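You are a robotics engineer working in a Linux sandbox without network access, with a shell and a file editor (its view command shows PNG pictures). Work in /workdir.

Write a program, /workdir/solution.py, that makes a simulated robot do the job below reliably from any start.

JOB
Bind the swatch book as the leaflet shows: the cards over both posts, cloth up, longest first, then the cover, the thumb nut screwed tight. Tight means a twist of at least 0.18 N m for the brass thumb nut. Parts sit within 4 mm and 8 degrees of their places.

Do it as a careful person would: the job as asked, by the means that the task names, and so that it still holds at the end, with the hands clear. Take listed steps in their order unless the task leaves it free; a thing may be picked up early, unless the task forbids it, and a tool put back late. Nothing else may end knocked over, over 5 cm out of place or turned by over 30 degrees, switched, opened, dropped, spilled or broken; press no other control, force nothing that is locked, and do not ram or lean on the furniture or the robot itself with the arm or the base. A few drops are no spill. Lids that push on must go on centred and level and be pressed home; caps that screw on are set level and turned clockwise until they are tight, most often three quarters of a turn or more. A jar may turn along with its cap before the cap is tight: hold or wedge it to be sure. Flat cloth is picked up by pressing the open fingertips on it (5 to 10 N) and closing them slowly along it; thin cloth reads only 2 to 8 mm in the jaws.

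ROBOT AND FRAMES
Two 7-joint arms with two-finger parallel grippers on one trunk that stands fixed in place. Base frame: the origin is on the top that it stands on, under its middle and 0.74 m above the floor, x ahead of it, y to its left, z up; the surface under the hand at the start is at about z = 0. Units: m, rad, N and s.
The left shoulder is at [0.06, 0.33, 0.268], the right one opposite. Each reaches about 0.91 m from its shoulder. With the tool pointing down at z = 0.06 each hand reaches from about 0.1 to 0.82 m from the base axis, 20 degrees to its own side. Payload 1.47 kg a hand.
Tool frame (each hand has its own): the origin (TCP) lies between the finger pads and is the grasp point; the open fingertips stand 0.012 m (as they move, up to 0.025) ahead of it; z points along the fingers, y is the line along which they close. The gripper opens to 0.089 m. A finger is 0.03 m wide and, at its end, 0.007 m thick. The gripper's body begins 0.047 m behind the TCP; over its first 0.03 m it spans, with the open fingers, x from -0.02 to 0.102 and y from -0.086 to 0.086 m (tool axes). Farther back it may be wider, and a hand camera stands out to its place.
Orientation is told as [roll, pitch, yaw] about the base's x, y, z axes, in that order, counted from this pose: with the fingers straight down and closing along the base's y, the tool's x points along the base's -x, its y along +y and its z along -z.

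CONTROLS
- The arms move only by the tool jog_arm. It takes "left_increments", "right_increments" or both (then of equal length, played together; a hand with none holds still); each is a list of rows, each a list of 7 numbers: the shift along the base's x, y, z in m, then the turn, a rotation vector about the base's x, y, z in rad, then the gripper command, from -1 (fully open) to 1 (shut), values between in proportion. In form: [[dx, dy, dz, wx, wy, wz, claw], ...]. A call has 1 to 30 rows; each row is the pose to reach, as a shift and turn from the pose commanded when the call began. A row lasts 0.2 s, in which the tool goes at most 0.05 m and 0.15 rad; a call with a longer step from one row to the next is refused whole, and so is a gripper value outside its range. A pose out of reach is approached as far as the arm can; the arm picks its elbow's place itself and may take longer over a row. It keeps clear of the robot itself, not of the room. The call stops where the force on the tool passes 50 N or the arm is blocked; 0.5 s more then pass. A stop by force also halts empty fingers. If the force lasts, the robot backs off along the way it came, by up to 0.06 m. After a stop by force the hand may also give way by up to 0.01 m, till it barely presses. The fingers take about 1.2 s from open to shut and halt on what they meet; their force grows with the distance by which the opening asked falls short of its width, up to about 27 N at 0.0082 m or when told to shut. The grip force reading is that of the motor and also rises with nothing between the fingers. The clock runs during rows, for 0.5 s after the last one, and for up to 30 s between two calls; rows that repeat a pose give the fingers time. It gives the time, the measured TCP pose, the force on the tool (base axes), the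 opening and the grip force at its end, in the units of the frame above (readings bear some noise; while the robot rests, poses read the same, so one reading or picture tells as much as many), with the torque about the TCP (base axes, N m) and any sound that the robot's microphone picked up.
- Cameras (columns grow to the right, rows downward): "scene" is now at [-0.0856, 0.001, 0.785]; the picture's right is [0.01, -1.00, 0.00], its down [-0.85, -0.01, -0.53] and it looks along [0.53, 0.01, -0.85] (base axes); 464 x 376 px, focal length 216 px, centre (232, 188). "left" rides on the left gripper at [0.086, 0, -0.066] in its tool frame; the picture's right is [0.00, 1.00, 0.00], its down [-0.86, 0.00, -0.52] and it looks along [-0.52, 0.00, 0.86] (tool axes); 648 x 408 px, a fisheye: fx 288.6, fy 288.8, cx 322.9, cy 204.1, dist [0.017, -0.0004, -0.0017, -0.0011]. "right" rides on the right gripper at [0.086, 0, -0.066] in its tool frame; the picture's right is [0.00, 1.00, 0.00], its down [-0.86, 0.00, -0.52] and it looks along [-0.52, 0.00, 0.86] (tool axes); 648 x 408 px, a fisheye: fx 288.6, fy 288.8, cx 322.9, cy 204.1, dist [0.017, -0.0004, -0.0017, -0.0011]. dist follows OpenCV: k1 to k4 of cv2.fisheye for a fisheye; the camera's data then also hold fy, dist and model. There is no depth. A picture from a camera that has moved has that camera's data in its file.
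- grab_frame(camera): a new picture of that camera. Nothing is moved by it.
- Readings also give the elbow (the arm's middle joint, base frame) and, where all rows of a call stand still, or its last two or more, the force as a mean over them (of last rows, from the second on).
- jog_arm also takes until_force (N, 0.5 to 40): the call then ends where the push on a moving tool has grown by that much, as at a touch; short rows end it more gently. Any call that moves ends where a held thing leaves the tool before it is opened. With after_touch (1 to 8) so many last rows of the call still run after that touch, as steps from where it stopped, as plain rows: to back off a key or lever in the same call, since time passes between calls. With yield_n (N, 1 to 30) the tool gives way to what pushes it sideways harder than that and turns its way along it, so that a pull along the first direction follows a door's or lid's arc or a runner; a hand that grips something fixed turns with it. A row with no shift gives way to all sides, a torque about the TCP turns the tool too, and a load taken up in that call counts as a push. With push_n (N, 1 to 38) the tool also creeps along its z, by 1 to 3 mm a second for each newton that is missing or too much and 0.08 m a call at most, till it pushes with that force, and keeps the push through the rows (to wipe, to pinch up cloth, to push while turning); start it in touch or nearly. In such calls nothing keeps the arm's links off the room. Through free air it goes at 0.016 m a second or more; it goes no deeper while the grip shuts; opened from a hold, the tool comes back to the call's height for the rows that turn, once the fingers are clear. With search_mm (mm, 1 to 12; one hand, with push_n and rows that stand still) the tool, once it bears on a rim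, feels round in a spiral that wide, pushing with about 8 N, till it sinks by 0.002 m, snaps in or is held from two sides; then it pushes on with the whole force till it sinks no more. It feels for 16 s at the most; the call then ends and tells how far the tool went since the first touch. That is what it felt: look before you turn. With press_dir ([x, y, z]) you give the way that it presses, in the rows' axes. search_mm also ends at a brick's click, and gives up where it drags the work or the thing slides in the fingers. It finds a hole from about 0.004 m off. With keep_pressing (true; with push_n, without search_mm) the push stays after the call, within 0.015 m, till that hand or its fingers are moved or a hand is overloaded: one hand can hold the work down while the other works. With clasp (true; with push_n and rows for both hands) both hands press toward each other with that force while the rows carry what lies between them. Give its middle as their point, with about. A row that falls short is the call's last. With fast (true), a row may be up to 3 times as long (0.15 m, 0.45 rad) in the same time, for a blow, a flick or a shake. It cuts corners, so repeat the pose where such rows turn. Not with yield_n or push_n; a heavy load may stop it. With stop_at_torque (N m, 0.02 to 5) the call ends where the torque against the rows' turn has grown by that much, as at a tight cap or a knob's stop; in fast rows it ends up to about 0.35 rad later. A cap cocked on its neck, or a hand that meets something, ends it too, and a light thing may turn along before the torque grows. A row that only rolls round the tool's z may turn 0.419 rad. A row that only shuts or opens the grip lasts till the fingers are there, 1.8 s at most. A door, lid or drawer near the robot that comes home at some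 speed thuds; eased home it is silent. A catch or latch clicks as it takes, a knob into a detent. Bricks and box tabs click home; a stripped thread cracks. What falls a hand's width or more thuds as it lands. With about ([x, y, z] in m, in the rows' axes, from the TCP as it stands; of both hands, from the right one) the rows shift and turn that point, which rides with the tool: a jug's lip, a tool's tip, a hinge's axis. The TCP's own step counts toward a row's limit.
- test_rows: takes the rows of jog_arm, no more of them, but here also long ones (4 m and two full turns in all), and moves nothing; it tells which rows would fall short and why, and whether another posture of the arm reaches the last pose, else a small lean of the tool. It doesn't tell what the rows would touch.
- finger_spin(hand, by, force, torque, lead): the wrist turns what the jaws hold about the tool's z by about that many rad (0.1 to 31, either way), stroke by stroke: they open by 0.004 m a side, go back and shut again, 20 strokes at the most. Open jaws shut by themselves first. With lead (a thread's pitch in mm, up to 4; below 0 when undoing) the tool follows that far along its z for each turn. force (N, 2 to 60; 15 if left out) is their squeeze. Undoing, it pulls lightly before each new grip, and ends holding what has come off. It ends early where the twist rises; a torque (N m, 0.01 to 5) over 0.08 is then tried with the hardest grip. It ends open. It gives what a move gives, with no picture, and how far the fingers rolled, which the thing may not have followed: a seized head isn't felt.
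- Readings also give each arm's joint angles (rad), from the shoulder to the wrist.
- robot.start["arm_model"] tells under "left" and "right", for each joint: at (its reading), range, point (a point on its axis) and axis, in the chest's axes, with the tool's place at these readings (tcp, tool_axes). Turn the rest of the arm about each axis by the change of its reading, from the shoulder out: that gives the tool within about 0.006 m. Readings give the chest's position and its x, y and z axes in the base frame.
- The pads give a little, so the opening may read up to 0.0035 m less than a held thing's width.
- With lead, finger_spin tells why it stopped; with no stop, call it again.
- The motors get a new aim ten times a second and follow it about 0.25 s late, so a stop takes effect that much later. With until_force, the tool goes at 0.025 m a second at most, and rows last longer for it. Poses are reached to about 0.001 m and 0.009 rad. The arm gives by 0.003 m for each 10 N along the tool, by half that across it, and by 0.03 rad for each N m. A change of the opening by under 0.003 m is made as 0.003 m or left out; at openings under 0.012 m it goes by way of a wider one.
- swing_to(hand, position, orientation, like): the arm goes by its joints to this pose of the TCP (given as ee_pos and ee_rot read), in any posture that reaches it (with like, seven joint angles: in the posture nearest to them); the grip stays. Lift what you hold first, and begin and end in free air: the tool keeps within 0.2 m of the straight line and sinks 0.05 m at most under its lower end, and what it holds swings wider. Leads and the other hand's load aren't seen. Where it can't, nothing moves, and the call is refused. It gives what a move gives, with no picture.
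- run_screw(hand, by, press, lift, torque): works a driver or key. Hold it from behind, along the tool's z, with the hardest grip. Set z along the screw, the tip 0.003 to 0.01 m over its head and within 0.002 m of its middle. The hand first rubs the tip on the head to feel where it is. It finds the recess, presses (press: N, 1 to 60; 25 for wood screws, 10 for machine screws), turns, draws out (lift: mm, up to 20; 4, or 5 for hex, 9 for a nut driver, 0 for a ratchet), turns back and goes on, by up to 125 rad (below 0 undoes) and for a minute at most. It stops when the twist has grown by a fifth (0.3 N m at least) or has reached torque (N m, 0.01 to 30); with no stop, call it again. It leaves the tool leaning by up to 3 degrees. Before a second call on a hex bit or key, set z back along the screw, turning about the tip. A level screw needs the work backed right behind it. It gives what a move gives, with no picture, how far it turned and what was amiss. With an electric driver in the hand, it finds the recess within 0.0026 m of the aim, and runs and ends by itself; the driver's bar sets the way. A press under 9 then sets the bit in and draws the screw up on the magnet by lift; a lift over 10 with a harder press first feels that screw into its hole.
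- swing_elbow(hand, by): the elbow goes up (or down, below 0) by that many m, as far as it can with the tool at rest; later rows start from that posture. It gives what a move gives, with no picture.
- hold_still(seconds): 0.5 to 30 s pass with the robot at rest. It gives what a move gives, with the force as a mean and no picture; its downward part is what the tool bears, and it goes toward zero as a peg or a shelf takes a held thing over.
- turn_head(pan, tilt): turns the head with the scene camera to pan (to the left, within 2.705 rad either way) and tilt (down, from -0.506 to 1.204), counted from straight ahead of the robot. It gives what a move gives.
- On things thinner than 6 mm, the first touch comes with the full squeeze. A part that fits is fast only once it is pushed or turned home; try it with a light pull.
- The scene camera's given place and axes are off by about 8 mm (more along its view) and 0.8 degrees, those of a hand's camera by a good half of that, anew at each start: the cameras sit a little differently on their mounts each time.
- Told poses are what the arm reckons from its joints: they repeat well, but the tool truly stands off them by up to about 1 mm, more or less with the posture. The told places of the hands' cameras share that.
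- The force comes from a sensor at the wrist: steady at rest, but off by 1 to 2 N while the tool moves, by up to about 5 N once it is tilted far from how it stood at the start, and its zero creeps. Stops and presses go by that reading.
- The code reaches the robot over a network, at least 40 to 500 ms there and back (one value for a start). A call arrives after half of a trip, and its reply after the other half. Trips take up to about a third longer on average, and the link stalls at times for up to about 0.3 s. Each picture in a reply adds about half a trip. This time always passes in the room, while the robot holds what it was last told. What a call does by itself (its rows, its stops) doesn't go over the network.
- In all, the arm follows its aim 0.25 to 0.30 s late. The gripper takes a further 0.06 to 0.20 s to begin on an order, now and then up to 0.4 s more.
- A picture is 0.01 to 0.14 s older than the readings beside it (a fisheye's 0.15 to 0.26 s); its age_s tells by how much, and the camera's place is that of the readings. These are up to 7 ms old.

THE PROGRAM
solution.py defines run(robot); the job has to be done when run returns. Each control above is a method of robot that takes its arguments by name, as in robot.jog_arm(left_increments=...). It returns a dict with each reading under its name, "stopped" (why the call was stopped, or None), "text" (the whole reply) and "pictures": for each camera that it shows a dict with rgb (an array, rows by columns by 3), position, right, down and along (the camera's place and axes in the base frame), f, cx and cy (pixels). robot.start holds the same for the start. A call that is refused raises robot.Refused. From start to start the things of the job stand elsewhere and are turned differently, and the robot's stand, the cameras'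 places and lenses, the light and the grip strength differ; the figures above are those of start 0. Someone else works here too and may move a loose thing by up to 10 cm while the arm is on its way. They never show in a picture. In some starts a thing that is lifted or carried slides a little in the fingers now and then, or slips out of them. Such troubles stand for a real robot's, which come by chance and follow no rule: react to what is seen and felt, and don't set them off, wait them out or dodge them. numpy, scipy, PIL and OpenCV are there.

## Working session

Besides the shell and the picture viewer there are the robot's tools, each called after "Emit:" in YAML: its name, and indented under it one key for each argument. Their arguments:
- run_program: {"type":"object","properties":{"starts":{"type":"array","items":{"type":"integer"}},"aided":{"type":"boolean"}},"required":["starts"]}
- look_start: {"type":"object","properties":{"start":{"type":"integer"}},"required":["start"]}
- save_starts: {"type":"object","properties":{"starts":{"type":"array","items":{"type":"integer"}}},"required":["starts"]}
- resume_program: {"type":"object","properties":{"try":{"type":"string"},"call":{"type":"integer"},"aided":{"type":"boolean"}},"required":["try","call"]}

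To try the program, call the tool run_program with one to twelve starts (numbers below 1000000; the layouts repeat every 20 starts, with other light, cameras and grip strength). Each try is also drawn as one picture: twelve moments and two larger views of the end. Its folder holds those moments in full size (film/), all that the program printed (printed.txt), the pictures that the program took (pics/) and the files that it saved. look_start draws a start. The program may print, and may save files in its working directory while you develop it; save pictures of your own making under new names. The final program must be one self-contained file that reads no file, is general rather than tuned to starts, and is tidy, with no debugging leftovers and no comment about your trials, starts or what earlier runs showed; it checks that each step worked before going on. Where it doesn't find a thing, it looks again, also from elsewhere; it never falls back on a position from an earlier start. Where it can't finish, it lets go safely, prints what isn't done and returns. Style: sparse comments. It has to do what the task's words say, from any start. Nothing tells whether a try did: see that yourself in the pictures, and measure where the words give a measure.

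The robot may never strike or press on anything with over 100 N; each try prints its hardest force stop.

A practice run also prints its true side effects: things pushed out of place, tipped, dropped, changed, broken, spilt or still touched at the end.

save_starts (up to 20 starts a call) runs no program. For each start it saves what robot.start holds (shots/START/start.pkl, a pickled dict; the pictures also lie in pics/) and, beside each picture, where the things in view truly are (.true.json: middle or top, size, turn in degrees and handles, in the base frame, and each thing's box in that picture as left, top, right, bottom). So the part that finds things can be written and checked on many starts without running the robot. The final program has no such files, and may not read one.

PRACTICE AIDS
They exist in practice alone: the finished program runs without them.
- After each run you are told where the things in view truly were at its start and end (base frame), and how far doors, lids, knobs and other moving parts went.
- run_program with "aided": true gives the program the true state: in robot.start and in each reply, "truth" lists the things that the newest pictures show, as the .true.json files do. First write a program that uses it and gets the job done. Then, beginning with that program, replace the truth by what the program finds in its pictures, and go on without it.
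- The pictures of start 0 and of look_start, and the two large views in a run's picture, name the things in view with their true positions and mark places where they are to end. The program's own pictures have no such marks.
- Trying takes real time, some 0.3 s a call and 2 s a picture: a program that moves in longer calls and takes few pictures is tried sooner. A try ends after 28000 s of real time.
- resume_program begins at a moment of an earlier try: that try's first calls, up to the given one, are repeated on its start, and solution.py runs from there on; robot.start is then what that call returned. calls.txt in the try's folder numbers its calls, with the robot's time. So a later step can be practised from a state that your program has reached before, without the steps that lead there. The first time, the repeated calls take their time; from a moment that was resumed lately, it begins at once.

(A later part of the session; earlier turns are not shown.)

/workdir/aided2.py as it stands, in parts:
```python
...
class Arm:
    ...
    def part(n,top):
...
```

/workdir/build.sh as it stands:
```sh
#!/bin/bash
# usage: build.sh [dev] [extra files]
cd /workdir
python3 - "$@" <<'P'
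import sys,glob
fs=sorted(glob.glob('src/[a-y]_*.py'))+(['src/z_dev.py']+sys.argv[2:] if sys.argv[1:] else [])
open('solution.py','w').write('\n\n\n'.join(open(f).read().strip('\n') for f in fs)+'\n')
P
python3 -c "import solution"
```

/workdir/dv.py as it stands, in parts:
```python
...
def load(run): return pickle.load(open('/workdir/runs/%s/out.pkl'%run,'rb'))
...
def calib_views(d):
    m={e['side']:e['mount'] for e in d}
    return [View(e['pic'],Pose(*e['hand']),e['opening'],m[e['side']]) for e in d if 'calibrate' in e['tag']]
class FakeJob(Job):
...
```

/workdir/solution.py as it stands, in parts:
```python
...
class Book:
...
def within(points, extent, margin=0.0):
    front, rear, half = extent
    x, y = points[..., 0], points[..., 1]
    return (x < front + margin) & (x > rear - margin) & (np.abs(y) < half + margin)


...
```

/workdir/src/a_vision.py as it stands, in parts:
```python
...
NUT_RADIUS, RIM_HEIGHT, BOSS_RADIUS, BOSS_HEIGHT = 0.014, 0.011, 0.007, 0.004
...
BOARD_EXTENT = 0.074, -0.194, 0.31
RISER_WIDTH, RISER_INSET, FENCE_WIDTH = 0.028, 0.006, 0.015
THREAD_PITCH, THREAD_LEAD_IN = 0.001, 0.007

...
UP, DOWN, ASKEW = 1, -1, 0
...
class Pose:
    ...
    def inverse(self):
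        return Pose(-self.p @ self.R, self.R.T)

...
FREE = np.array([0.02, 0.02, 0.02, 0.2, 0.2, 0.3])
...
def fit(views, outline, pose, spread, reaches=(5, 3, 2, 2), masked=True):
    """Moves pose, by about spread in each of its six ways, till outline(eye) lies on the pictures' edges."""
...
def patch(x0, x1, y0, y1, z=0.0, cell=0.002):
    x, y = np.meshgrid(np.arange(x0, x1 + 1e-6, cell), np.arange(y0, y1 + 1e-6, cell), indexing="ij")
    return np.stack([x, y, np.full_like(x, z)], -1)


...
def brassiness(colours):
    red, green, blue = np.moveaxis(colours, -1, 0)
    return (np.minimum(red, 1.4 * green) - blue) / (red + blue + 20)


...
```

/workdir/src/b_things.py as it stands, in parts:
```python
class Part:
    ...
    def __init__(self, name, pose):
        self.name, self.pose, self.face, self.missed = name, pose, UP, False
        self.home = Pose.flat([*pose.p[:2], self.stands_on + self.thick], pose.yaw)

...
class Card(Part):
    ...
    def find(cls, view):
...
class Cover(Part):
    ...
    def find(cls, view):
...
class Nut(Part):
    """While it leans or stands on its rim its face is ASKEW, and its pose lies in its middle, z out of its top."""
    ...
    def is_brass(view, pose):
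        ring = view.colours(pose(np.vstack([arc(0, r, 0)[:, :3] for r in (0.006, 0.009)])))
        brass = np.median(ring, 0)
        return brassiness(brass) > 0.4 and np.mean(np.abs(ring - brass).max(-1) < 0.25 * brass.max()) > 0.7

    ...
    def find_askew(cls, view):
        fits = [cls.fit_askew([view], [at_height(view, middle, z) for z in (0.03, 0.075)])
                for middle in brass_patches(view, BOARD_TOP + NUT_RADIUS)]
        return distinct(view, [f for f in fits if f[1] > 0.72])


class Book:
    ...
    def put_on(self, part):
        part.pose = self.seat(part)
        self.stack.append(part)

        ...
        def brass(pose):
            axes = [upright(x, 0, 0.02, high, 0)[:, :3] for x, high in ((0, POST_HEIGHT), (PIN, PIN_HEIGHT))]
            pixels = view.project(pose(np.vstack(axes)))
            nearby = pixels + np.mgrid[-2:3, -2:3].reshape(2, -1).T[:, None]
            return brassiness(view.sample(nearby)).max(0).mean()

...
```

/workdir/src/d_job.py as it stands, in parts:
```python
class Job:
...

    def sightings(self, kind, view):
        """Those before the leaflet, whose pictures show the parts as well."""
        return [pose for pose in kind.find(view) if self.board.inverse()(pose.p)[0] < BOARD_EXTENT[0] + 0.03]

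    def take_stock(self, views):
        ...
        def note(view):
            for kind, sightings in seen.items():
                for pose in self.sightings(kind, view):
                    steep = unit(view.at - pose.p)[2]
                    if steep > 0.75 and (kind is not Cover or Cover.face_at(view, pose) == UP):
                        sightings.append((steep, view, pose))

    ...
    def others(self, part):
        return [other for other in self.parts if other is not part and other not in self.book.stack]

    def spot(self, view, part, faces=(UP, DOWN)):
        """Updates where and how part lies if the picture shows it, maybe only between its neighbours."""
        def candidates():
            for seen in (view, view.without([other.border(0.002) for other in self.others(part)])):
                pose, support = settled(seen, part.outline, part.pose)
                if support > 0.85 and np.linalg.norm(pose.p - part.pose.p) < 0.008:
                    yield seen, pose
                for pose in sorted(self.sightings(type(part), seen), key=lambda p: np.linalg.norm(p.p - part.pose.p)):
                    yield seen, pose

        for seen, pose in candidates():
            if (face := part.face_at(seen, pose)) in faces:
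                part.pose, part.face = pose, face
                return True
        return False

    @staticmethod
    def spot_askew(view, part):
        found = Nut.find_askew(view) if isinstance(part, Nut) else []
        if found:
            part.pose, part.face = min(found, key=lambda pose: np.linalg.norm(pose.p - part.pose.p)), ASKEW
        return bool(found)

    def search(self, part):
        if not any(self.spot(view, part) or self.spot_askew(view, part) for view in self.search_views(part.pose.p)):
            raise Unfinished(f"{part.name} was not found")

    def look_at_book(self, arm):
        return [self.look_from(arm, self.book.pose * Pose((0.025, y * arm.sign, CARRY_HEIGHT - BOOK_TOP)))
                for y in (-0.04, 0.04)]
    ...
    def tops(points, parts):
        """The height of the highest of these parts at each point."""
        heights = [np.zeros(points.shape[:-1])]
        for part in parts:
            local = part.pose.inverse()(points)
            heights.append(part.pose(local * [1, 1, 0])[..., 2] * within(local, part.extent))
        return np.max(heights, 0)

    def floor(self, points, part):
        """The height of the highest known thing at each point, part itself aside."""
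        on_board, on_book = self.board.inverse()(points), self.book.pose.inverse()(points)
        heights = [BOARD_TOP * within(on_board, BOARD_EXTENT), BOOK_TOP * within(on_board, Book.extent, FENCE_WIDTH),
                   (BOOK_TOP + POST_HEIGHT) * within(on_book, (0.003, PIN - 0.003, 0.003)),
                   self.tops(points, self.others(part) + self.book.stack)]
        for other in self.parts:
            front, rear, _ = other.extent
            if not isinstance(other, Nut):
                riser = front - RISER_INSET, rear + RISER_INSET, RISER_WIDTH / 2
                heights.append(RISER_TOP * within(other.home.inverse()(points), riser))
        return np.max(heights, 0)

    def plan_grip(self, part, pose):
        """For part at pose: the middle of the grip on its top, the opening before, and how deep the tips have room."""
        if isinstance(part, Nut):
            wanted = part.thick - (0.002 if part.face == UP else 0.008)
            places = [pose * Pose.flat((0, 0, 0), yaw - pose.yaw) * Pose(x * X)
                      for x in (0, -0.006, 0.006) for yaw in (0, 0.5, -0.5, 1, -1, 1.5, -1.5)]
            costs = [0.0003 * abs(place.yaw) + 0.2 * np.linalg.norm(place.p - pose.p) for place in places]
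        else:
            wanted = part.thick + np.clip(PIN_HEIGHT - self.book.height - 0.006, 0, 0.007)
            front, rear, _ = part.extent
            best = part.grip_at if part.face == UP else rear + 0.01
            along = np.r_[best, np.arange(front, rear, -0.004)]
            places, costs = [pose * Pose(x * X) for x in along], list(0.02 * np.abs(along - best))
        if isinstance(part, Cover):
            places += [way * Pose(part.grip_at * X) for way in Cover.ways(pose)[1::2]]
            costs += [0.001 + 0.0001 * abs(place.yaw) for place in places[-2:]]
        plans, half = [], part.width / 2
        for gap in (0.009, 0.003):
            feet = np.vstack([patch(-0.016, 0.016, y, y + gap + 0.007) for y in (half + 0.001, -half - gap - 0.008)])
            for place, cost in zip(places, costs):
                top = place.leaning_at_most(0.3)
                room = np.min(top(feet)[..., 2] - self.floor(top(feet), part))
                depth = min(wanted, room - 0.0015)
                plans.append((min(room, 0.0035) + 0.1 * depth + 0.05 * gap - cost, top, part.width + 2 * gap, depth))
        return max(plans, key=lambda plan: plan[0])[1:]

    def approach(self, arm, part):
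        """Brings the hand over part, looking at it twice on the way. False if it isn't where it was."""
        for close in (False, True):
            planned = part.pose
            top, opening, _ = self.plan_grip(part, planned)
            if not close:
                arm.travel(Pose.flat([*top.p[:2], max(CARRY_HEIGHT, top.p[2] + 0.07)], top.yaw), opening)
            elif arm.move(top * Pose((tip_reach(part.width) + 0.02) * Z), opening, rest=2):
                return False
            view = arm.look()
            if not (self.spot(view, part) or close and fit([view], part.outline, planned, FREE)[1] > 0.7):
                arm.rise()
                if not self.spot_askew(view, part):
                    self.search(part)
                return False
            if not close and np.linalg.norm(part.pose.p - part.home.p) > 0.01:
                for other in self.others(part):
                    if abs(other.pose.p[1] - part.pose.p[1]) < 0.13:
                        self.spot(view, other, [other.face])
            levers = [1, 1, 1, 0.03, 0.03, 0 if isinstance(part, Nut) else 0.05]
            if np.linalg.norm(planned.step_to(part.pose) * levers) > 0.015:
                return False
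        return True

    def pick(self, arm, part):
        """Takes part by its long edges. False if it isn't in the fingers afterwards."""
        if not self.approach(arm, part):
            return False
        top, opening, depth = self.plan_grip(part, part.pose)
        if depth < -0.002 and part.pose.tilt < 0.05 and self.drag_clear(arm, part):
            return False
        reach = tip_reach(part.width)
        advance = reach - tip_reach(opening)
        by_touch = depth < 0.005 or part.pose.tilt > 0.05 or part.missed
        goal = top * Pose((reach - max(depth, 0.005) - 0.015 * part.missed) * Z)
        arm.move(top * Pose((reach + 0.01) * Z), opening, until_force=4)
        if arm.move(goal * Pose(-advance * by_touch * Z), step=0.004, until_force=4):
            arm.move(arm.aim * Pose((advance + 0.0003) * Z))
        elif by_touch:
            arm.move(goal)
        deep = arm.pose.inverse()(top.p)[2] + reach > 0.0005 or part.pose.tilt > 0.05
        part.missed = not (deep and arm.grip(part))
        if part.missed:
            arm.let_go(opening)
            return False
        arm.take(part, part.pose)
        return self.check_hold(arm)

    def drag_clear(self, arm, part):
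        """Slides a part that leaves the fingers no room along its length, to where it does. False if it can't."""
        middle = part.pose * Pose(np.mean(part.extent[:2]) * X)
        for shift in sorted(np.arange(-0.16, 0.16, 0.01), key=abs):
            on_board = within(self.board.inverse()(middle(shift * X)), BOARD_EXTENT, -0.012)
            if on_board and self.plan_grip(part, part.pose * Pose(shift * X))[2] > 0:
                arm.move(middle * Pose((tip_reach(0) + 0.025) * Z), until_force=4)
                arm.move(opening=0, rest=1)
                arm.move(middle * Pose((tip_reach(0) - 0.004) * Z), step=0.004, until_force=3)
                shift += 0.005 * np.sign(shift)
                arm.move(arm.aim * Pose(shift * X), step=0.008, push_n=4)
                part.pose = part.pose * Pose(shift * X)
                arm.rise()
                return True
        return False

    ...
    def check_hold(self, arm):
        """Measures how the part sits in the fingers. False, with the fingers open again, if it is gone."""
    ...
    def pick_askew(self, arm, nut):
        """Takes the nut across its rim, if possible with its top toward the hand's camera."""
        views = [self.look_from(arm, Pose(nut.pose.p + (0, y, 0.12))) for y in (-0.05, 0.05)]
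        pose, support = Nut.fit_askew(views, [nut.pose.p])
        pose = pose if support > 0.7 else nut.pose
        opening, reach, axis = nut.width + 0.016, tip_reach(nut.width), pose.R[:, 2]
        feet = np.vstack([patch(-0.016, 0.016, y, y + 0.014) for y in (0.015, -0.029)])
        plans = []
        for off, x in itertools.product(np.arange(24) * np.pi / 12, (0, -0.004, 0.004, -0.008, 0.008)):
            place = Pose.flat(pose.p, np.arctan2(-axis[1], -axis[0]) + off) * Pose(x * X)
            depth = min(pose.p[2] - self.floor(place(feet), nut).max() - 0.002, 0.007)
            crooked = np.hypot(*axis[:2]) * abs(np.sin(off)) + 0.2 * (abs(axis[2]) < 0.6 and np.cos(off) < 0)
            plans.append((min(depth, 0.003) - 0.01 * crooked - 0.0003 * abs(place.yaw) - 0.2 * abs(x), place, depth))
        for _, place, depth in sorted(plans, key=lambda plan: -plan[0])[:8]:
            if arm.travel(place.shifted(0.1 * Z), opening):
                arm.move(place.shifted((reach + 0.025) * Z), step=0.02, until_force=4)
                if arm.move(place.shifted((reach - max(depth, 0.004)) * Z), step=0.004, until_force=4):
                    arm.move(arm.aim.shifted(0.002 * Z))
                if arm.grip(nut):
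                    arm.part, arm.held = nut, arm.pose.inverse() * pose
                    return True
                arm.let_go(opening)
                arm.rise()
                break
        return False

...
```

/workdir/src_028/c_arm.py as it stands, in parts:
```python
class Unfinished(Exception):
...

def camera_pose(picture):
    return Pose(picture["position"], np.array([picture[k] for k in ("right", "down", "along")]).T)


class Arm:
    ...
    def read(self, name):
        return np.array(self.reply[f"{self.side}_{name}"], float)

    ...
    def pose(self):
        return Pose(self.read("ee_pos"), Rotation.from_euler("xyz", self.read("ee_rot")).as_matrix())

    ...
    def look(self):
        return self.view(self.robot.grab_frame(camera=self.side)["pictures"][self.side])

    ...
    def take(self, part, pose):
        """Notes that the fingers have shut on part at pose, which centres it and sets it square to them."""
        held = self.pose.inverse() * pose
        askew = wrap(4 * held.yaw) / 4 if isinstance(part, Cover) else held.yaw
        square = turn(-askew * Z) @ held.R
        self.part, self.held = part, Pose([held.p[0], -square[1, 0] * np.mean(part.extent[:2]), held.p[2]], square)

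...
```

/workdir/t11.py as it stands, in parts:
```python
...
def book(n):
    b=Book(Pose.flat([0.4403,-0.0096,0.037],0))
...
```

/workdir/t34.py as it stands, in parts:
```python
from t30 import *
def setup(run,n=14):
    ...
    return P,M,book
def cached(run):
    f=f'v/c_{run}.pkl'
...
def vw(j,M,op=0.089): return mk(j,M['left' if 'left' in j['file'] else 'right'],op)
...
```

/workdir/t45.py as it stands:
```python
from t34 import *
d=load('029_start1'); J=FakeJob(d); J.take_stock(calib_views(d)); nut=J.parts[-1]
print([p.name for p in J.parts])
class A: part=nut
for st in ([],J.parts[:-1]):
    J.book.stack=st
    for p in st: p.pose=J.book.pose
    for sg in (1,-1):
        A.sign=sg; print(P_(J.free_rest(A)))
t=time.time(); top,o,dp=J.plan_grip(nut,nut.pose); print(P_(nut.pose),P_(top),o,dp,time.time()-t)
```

```bash
cd /workdir && python3 - <<'E'
def edit(f,pairs):
    s=open(f).read()
    for a,b in pairs:
        assert s.count(a)==1,(s.count(a),a); s=s.replace(a,b)
    open(f,'w').write(s)
edit('src/a_vision.py',[("THREAD_PITCH, THREAD","LEAFLET_FOOT, LEAFLET_SLOPE = 0.1, 1.37\nTHREAD_PITCH, THREAD")])
edit('src/b_things.py',[
("self.name, self.pose, self.face, self.missed = name, pose, UP, False","self.name, self.pose, self.face = name, pose, UP\n        self.missed = self.searched = False"),
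("        return brassiness(brass) > 0.4 and np.mean(np.abs(ring - brass).max(-1) < 0.25 * brass.max()) > 0.7",
"""        even, glaring = np.mean(np.abs(ring - brass).max(-1) < 0.25 * brass.max()) > 0.7, brass[:2].min() > 215
        return even and brassiness(brass) > (0.15 if glaring else 0.4)"""),
])
edit('src/c_arm.py',[('''def camera_pose''','''def footprint(inner, outer, body=False):
    """Points under the fingertips, that far to either side; with body also under the gripper, as far above them."""
    tips = [patch(-0.016, 0.016, y, y + outer - inner) for y in (inner, -outer)]
    under_body = [patch(-0.102, 0.02, -0.086, 0.086, 0.068, 0.005)] * body
    return np.vstack([points.reshape(-1, 3) for points in tips + under_body])


def camera_pose''')])
edit('src/d_job.py',[
('''    def sightings(self, kind, view):
        """Those before the leaflet, whose pictures show the parts as well."""
        return [pose for pose in kind.find(view) if self.board.inverse()(pose.p)[0] < BOARD_EXTENT[0] + 0.03]
''','''    def sightings(self, find, view, near):
        """Those before the leaflet, whose pictures show the parts as well; the nearest first."""
        poses = [pose for pose in find(view) if self.board.inverse()(pose.p)[0] < LEAFLET_FOOT + 0.01]
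        return sorted(poses, key=lambda pose: np.linalg.norm(pose.p - near.p))
'''),
("self.sightings(kind, view):","self.sightings(kind.find, view, self.board):"),
("                for pose in sorted(self.sightings(type(part), seen), key=lambda p: np.linalg.norm(p.p - part.pose.p)):","                for pose in self.sightings(part.find, seen, part.pose):"),
('''    @staticmethod
    def spot_askew(view, part):
        found = Nut.find_askew(view) if isinstance(part, Nut) else []
        if found:
            part.pose, part.face = min(found, key=lambda pose: np.linalg.norm(pose.p - part.pose.p)), ASKEW
''','''    def spot_askew(self, view, part):
        found = self.sightings(Nut.find_askew, view, part.pose) if isinstance(part, Nut) else []
        if found:
            part.pose, part.face = found[0], ASKEW
'''),
('''            raise Unfinished(f"{part.name} was not found")
''','''            raise Unfinished(f"{part.name} was not found")
        part.searched = True
'''),
('''                   self.tops(points, self.others(part) + self.book.stack)]
''','''                   LEAFLET_SLOPE * (on_board[..., 0] - LEAFLET_FOOT),
                   self.tops(points, self.others(part) + self.book.stack)]
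'''),
("for x in (0, -0.006, 0.006) for yaw in (0, 0.5, -0.5, 1, -1, 1.5, -1.5)]","for x in (0, -0.003, 0.003, -0.006, 0.006) for yaw in np.arange(-5, 7) * np.pi / 6]"),
("            feet = np.vstack([patch(-0.016, 0.016, y, y + gap + 0.007) for y in (half + 0.001, -half - gap - 0.008)])\n","            feet = footprint(half + 0.001, half + gap + 0.008, isinstance(part, Nut))\n"),
('''            view = arm.look()
            if not (self.spot(view, part) or close and fit([view], part.outline, planned, FREE)[1] > 0.7):
''','''            view, known = arm.look(), close or part.searched
            part.searched = False
            if not (self.spot(view, part) or known and fit([view], part.outline, planned, FREE)[1] > 0.7):
'''),
('''        feet = np.vstack([patch(-0.016, 0.016, y, y + 0.014) for y in (0.015, -0.029)])
        plans = []
        for off, x in itertools.product(np.arange(24) * np.pi / 12, (0, -0.004, 0.004, -0.008, 0.008)):
''','''        feet, plans = footprint(NUT_RADIUS + 0.001, opening / 2 + 0.007, True), []
        for off, x in itertools.product(np.arange(24) * np.pi / 12, np.arange(-0.008, 0.009, 0.002)):
'''),
("depth = min(pose.p[2] - self.floor(place(feet), nut).max() - 0.002, 0.007)","depth = min(np.min(place(feet)[:, 2] - self.floor(place(feet), nut)) - 0.002, 0.007)"),
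('''        arm.take(part, part.pose)
        return self.check_hold(arm)
''','''        arm.take(part, part.pose)
        return self.check_hold(arm)
'''),
])
E
./build.sh; awk 'length>120' solution.py; cat >> t45.py <<'E'
t=time.time()
for p in J.parts: print(p.name,*[P_(x) if isinstance(x,Pose) else round(x,4) for x in J.plan_grip(p,p.pose)]) if 0 else None
d=load('029_start1'); J=FakeJob(d); J.take_stock(calib_views(d)); nut=J.parts[-1]
for p in J.parts: print(p.name,*[P_(x) if isinstance(x,Pose) else round(x,4) for x in J.plan_grip(p,p.pose)])
for p in J.parts[:-1]: J.book.put_on(p)
for q in ((.339,-.337,.015),(.529,-.01,.015),(.529,.15,.015),(.5,-.01,.042),(.44,.056,.042),(.4,-.076,.042),(.23,0,.015),(.44,-.01,.104),(.33,-.01,.078)):
    t=time.time(); print(q,*[P_(x) if isinstance(x,Pose) else round(x,4) for x in J.plan_grip(nut,Pose(q))],time.time()-t)
d=load('030_start3')
for e in d:
    if e['n'] in (98,106): print([P_(p) for p in Nut.find(V(e))])
E
python3 t45.py
```

```text
['the 150 mm card', 'the 139 mm card', 'the 131 mm card', 'the 117 mm card', 'the 106 mm card', 'the 95 mm card', 'the 85 mm card', 'the 73 mm card', 'the 66 mm card', 'the cover', 'the thumb nut']
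[348. 218.  42.]|[0. 0. 0.]
[ 336. -262.   42.]|[0. 0. 0.]
[352. 222.  42.]|[0. 0. 0.]
[ 336. -254.   42.]|[0. 0. 0.]
[ 360.35 -274.97   42.  ]|[0. 0. 0.] [ 360.35 -274.97   42.  ]|[0. 0. 0.] 0.046 0.013 0.22451519966125488
the 150 mm card [385.08  84.55  39.23]|[-0.    0.    0.04] 0.07 0.0107
the 139 mm card [ 480.21 -190.03   42.17]|[ 0.   -0.    0.23] 0.07 0.011
the 131 mm card [479.9  253.65  41.45]|[0.   0.   0.17] 0.07 0.011
the 117 mm card [352.69 169.4   40.77]|[-0.   -0.    0.02] 0.07 0.011
the 106 mm card [ 480.54 -105.21   39.84]|[-0.   -0.    0.02] 0.07 0.011
the 95 mm card [480.06 169.56  41.18]|[-0.   -0.    0.42] 0.07 0.011
the 85 mm card [ 319.43 -104.87   38.03]|[ 0.    0.   -0.05] 0.07 0.0095
the 73 mm card [307.65 253.55  39.77]|[0.   0.   0.02] 0.07 0.011
the 66 mm card [480.24  84.64  38.93]|[0.   0.   0.01] 0.07 0.0104
the cover [ 282.41 -189.99   43.11]|[ 0.   -0.   -0.02] 0.07 0.0146
the thumb nut [ 360.35 -274.97   42.  ]|[0. 0. 0.] 0.046 0.013
(0.339, -0.337, 0.015) [ 339. -337.   15.]|[  0.   0. -90.] 0.046 0.013 0.3496830463409424
(0.529, -0.01, 0.015) [532. -10.  15.]|[0. 0. 0.] 0.046 -0.0125 0.22808289527893066
(0.529, 0.15, 0.015) [532. 150.  15.]|[0. 0. 0.] 0.046 0.0025 0.20772600173950195
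(0.5, -0.01, 0.042) [500. -10.  42.]|[0. 0. 0.] 0.046 0.013 0.2702066898345947
(0.44, 0.056, 0.042) [440.  56.  42.]|[0. 0. 0.] 0.046 0.0035 0.30933141708374023
(0.4, -0.076, 0.042) [400. -76.  42.]|[0. 0. 0.] 0.046 0.0035 0.3394958972930908
(0.23, 0, 0.015) [230.   0.  15.]|[0. 0. 0.] 0.046 0.013 0.34279799461364746
(0.44, -0.01, 0.104) [440. -10. 104.]|[0. 0. 0.] 0.046 0.013 0.28887152671813965
(0.33, -0.01, 0.078) [330. -10.  78.]|[0. 0. 0.] 0.046 0.013 0.22651195526123047
['[ 338.7  -337.23   15.  ]|[0. 0. 0.]']
['[ 338.73 -337.21   15.  ]|[0. 0. 0.]']
```

```bash
cd /workdir && python3 - <<'E'
s=open('src/d_job.py').read()
a='''            on_board = within(self.board.inverse()(middle(shift * X)), BOARD_EXTENT, -0.012)
'''
b='''            on_board = within(self.board.inverse()(middle([0 * X, shift * X])), BOARD_EXTENT, -0.012).all()
'''
assert a in s; s=s.replace(a,b)
open('src/d_job.py','w').write(s)
E
./build.sh; awk 'length>120' solution.py; python3 -m pyflakes solution.py 2>&1 | head; diff <(cat src_028/[a-d]_*.py) <(cat src/[a-d]_*.py) | grep -c '^[<>]'; cat > t47.py <<'E'
from t34 import *
for run in ('028_start62','028_start94','025_start34'):
    P,M,book=cached(run); J=FakeJob.__new__(FakeJob); J.board=book; J.book=Book(book); J.parts=[]
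    k=3 if run=='028_start94' else 2
    t=time.time(); J.take_stock([vw(j,M) for j in P[k:k+12]]); print(run,'%.0fs'%(time.time()-t),[(p.name[4:9],(p.pose.p[:2]*1000).round().tolist()) for p in J.parts])
E
OMP_NUM_THREADS=1 python3 t47.py; cp solution.py sol_031.py
```

```text
python3.13: No module named pyflakes
168
028_start62 30s [('150 m', [392.0, 84.0]), ('139 m', [488.0, -187.0]), ('131 m', [487.0, 253.0]), ('117 m', [360.0, 170.0]), ('106 m', [488.0, -104.0]), ('95 mm', [487.0, 170.0]), ('84 mm', [326.0, -106.0]), ('73 mm', [315.0, 254.0]), ('66 mm', [487.0, 84.0]), ('cover', [292.0, -190.0]), ('thumb', [360.0, -275.0])]
028_start94 30s [('150 m', [343.0, 184.0]), ('139 m', [438.0, -90.0]), ('131 m', [437.0, 356.0]), ('117 m', [309.0, 271.0]), ('106 m', [437.0, -4.0]), ('95 mm', [436.0, 271.0]), ('84 mm', [277.0, -6.0]), ('73 mm', [264.0, 356.0]), ('66 mm', [437.0, 184.0]), ('cover', [243.0, -90.0]), ('thumb', [311.0, -175.0])]
025_start34 25s [('151 m', [346.0, 183.0]), ('139 m', [438.0, -89.0]), ('130 m', [440.0, 352.0]), ('118 m', [313.0, 268.0]), ('106 m', [438.0, -4.0]), ('95 mm', [440.0, 268.0]), ('85 mm', [276.0, -4.0]), ('73 mm', [268.0, 352.0]), ('66 mm', [438.0, 186.0]), ('cover', [242.0, -89.0]), ('thumb', [310.0, -173.0])]
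```

```bash
cd /workdir && ./build.sh && cmp solution.py sol_031.py && awk 'length>120' solution.py | wc -l && wc -l solution.py && python -c "import ast;ast.parse(open('solution.py').read())" && ls runs | tail -20
```

```text
0
1467 solution.py
028_start114
028_start119
028_start50
028_start60
028_start61
028_start62
028_start63
028_start68
028_start69
028_start71
028_start94
028_start99
029_start1
029_start3
029_start5
029_start9
030_start1
030_start3
030_start5
030_start9
```

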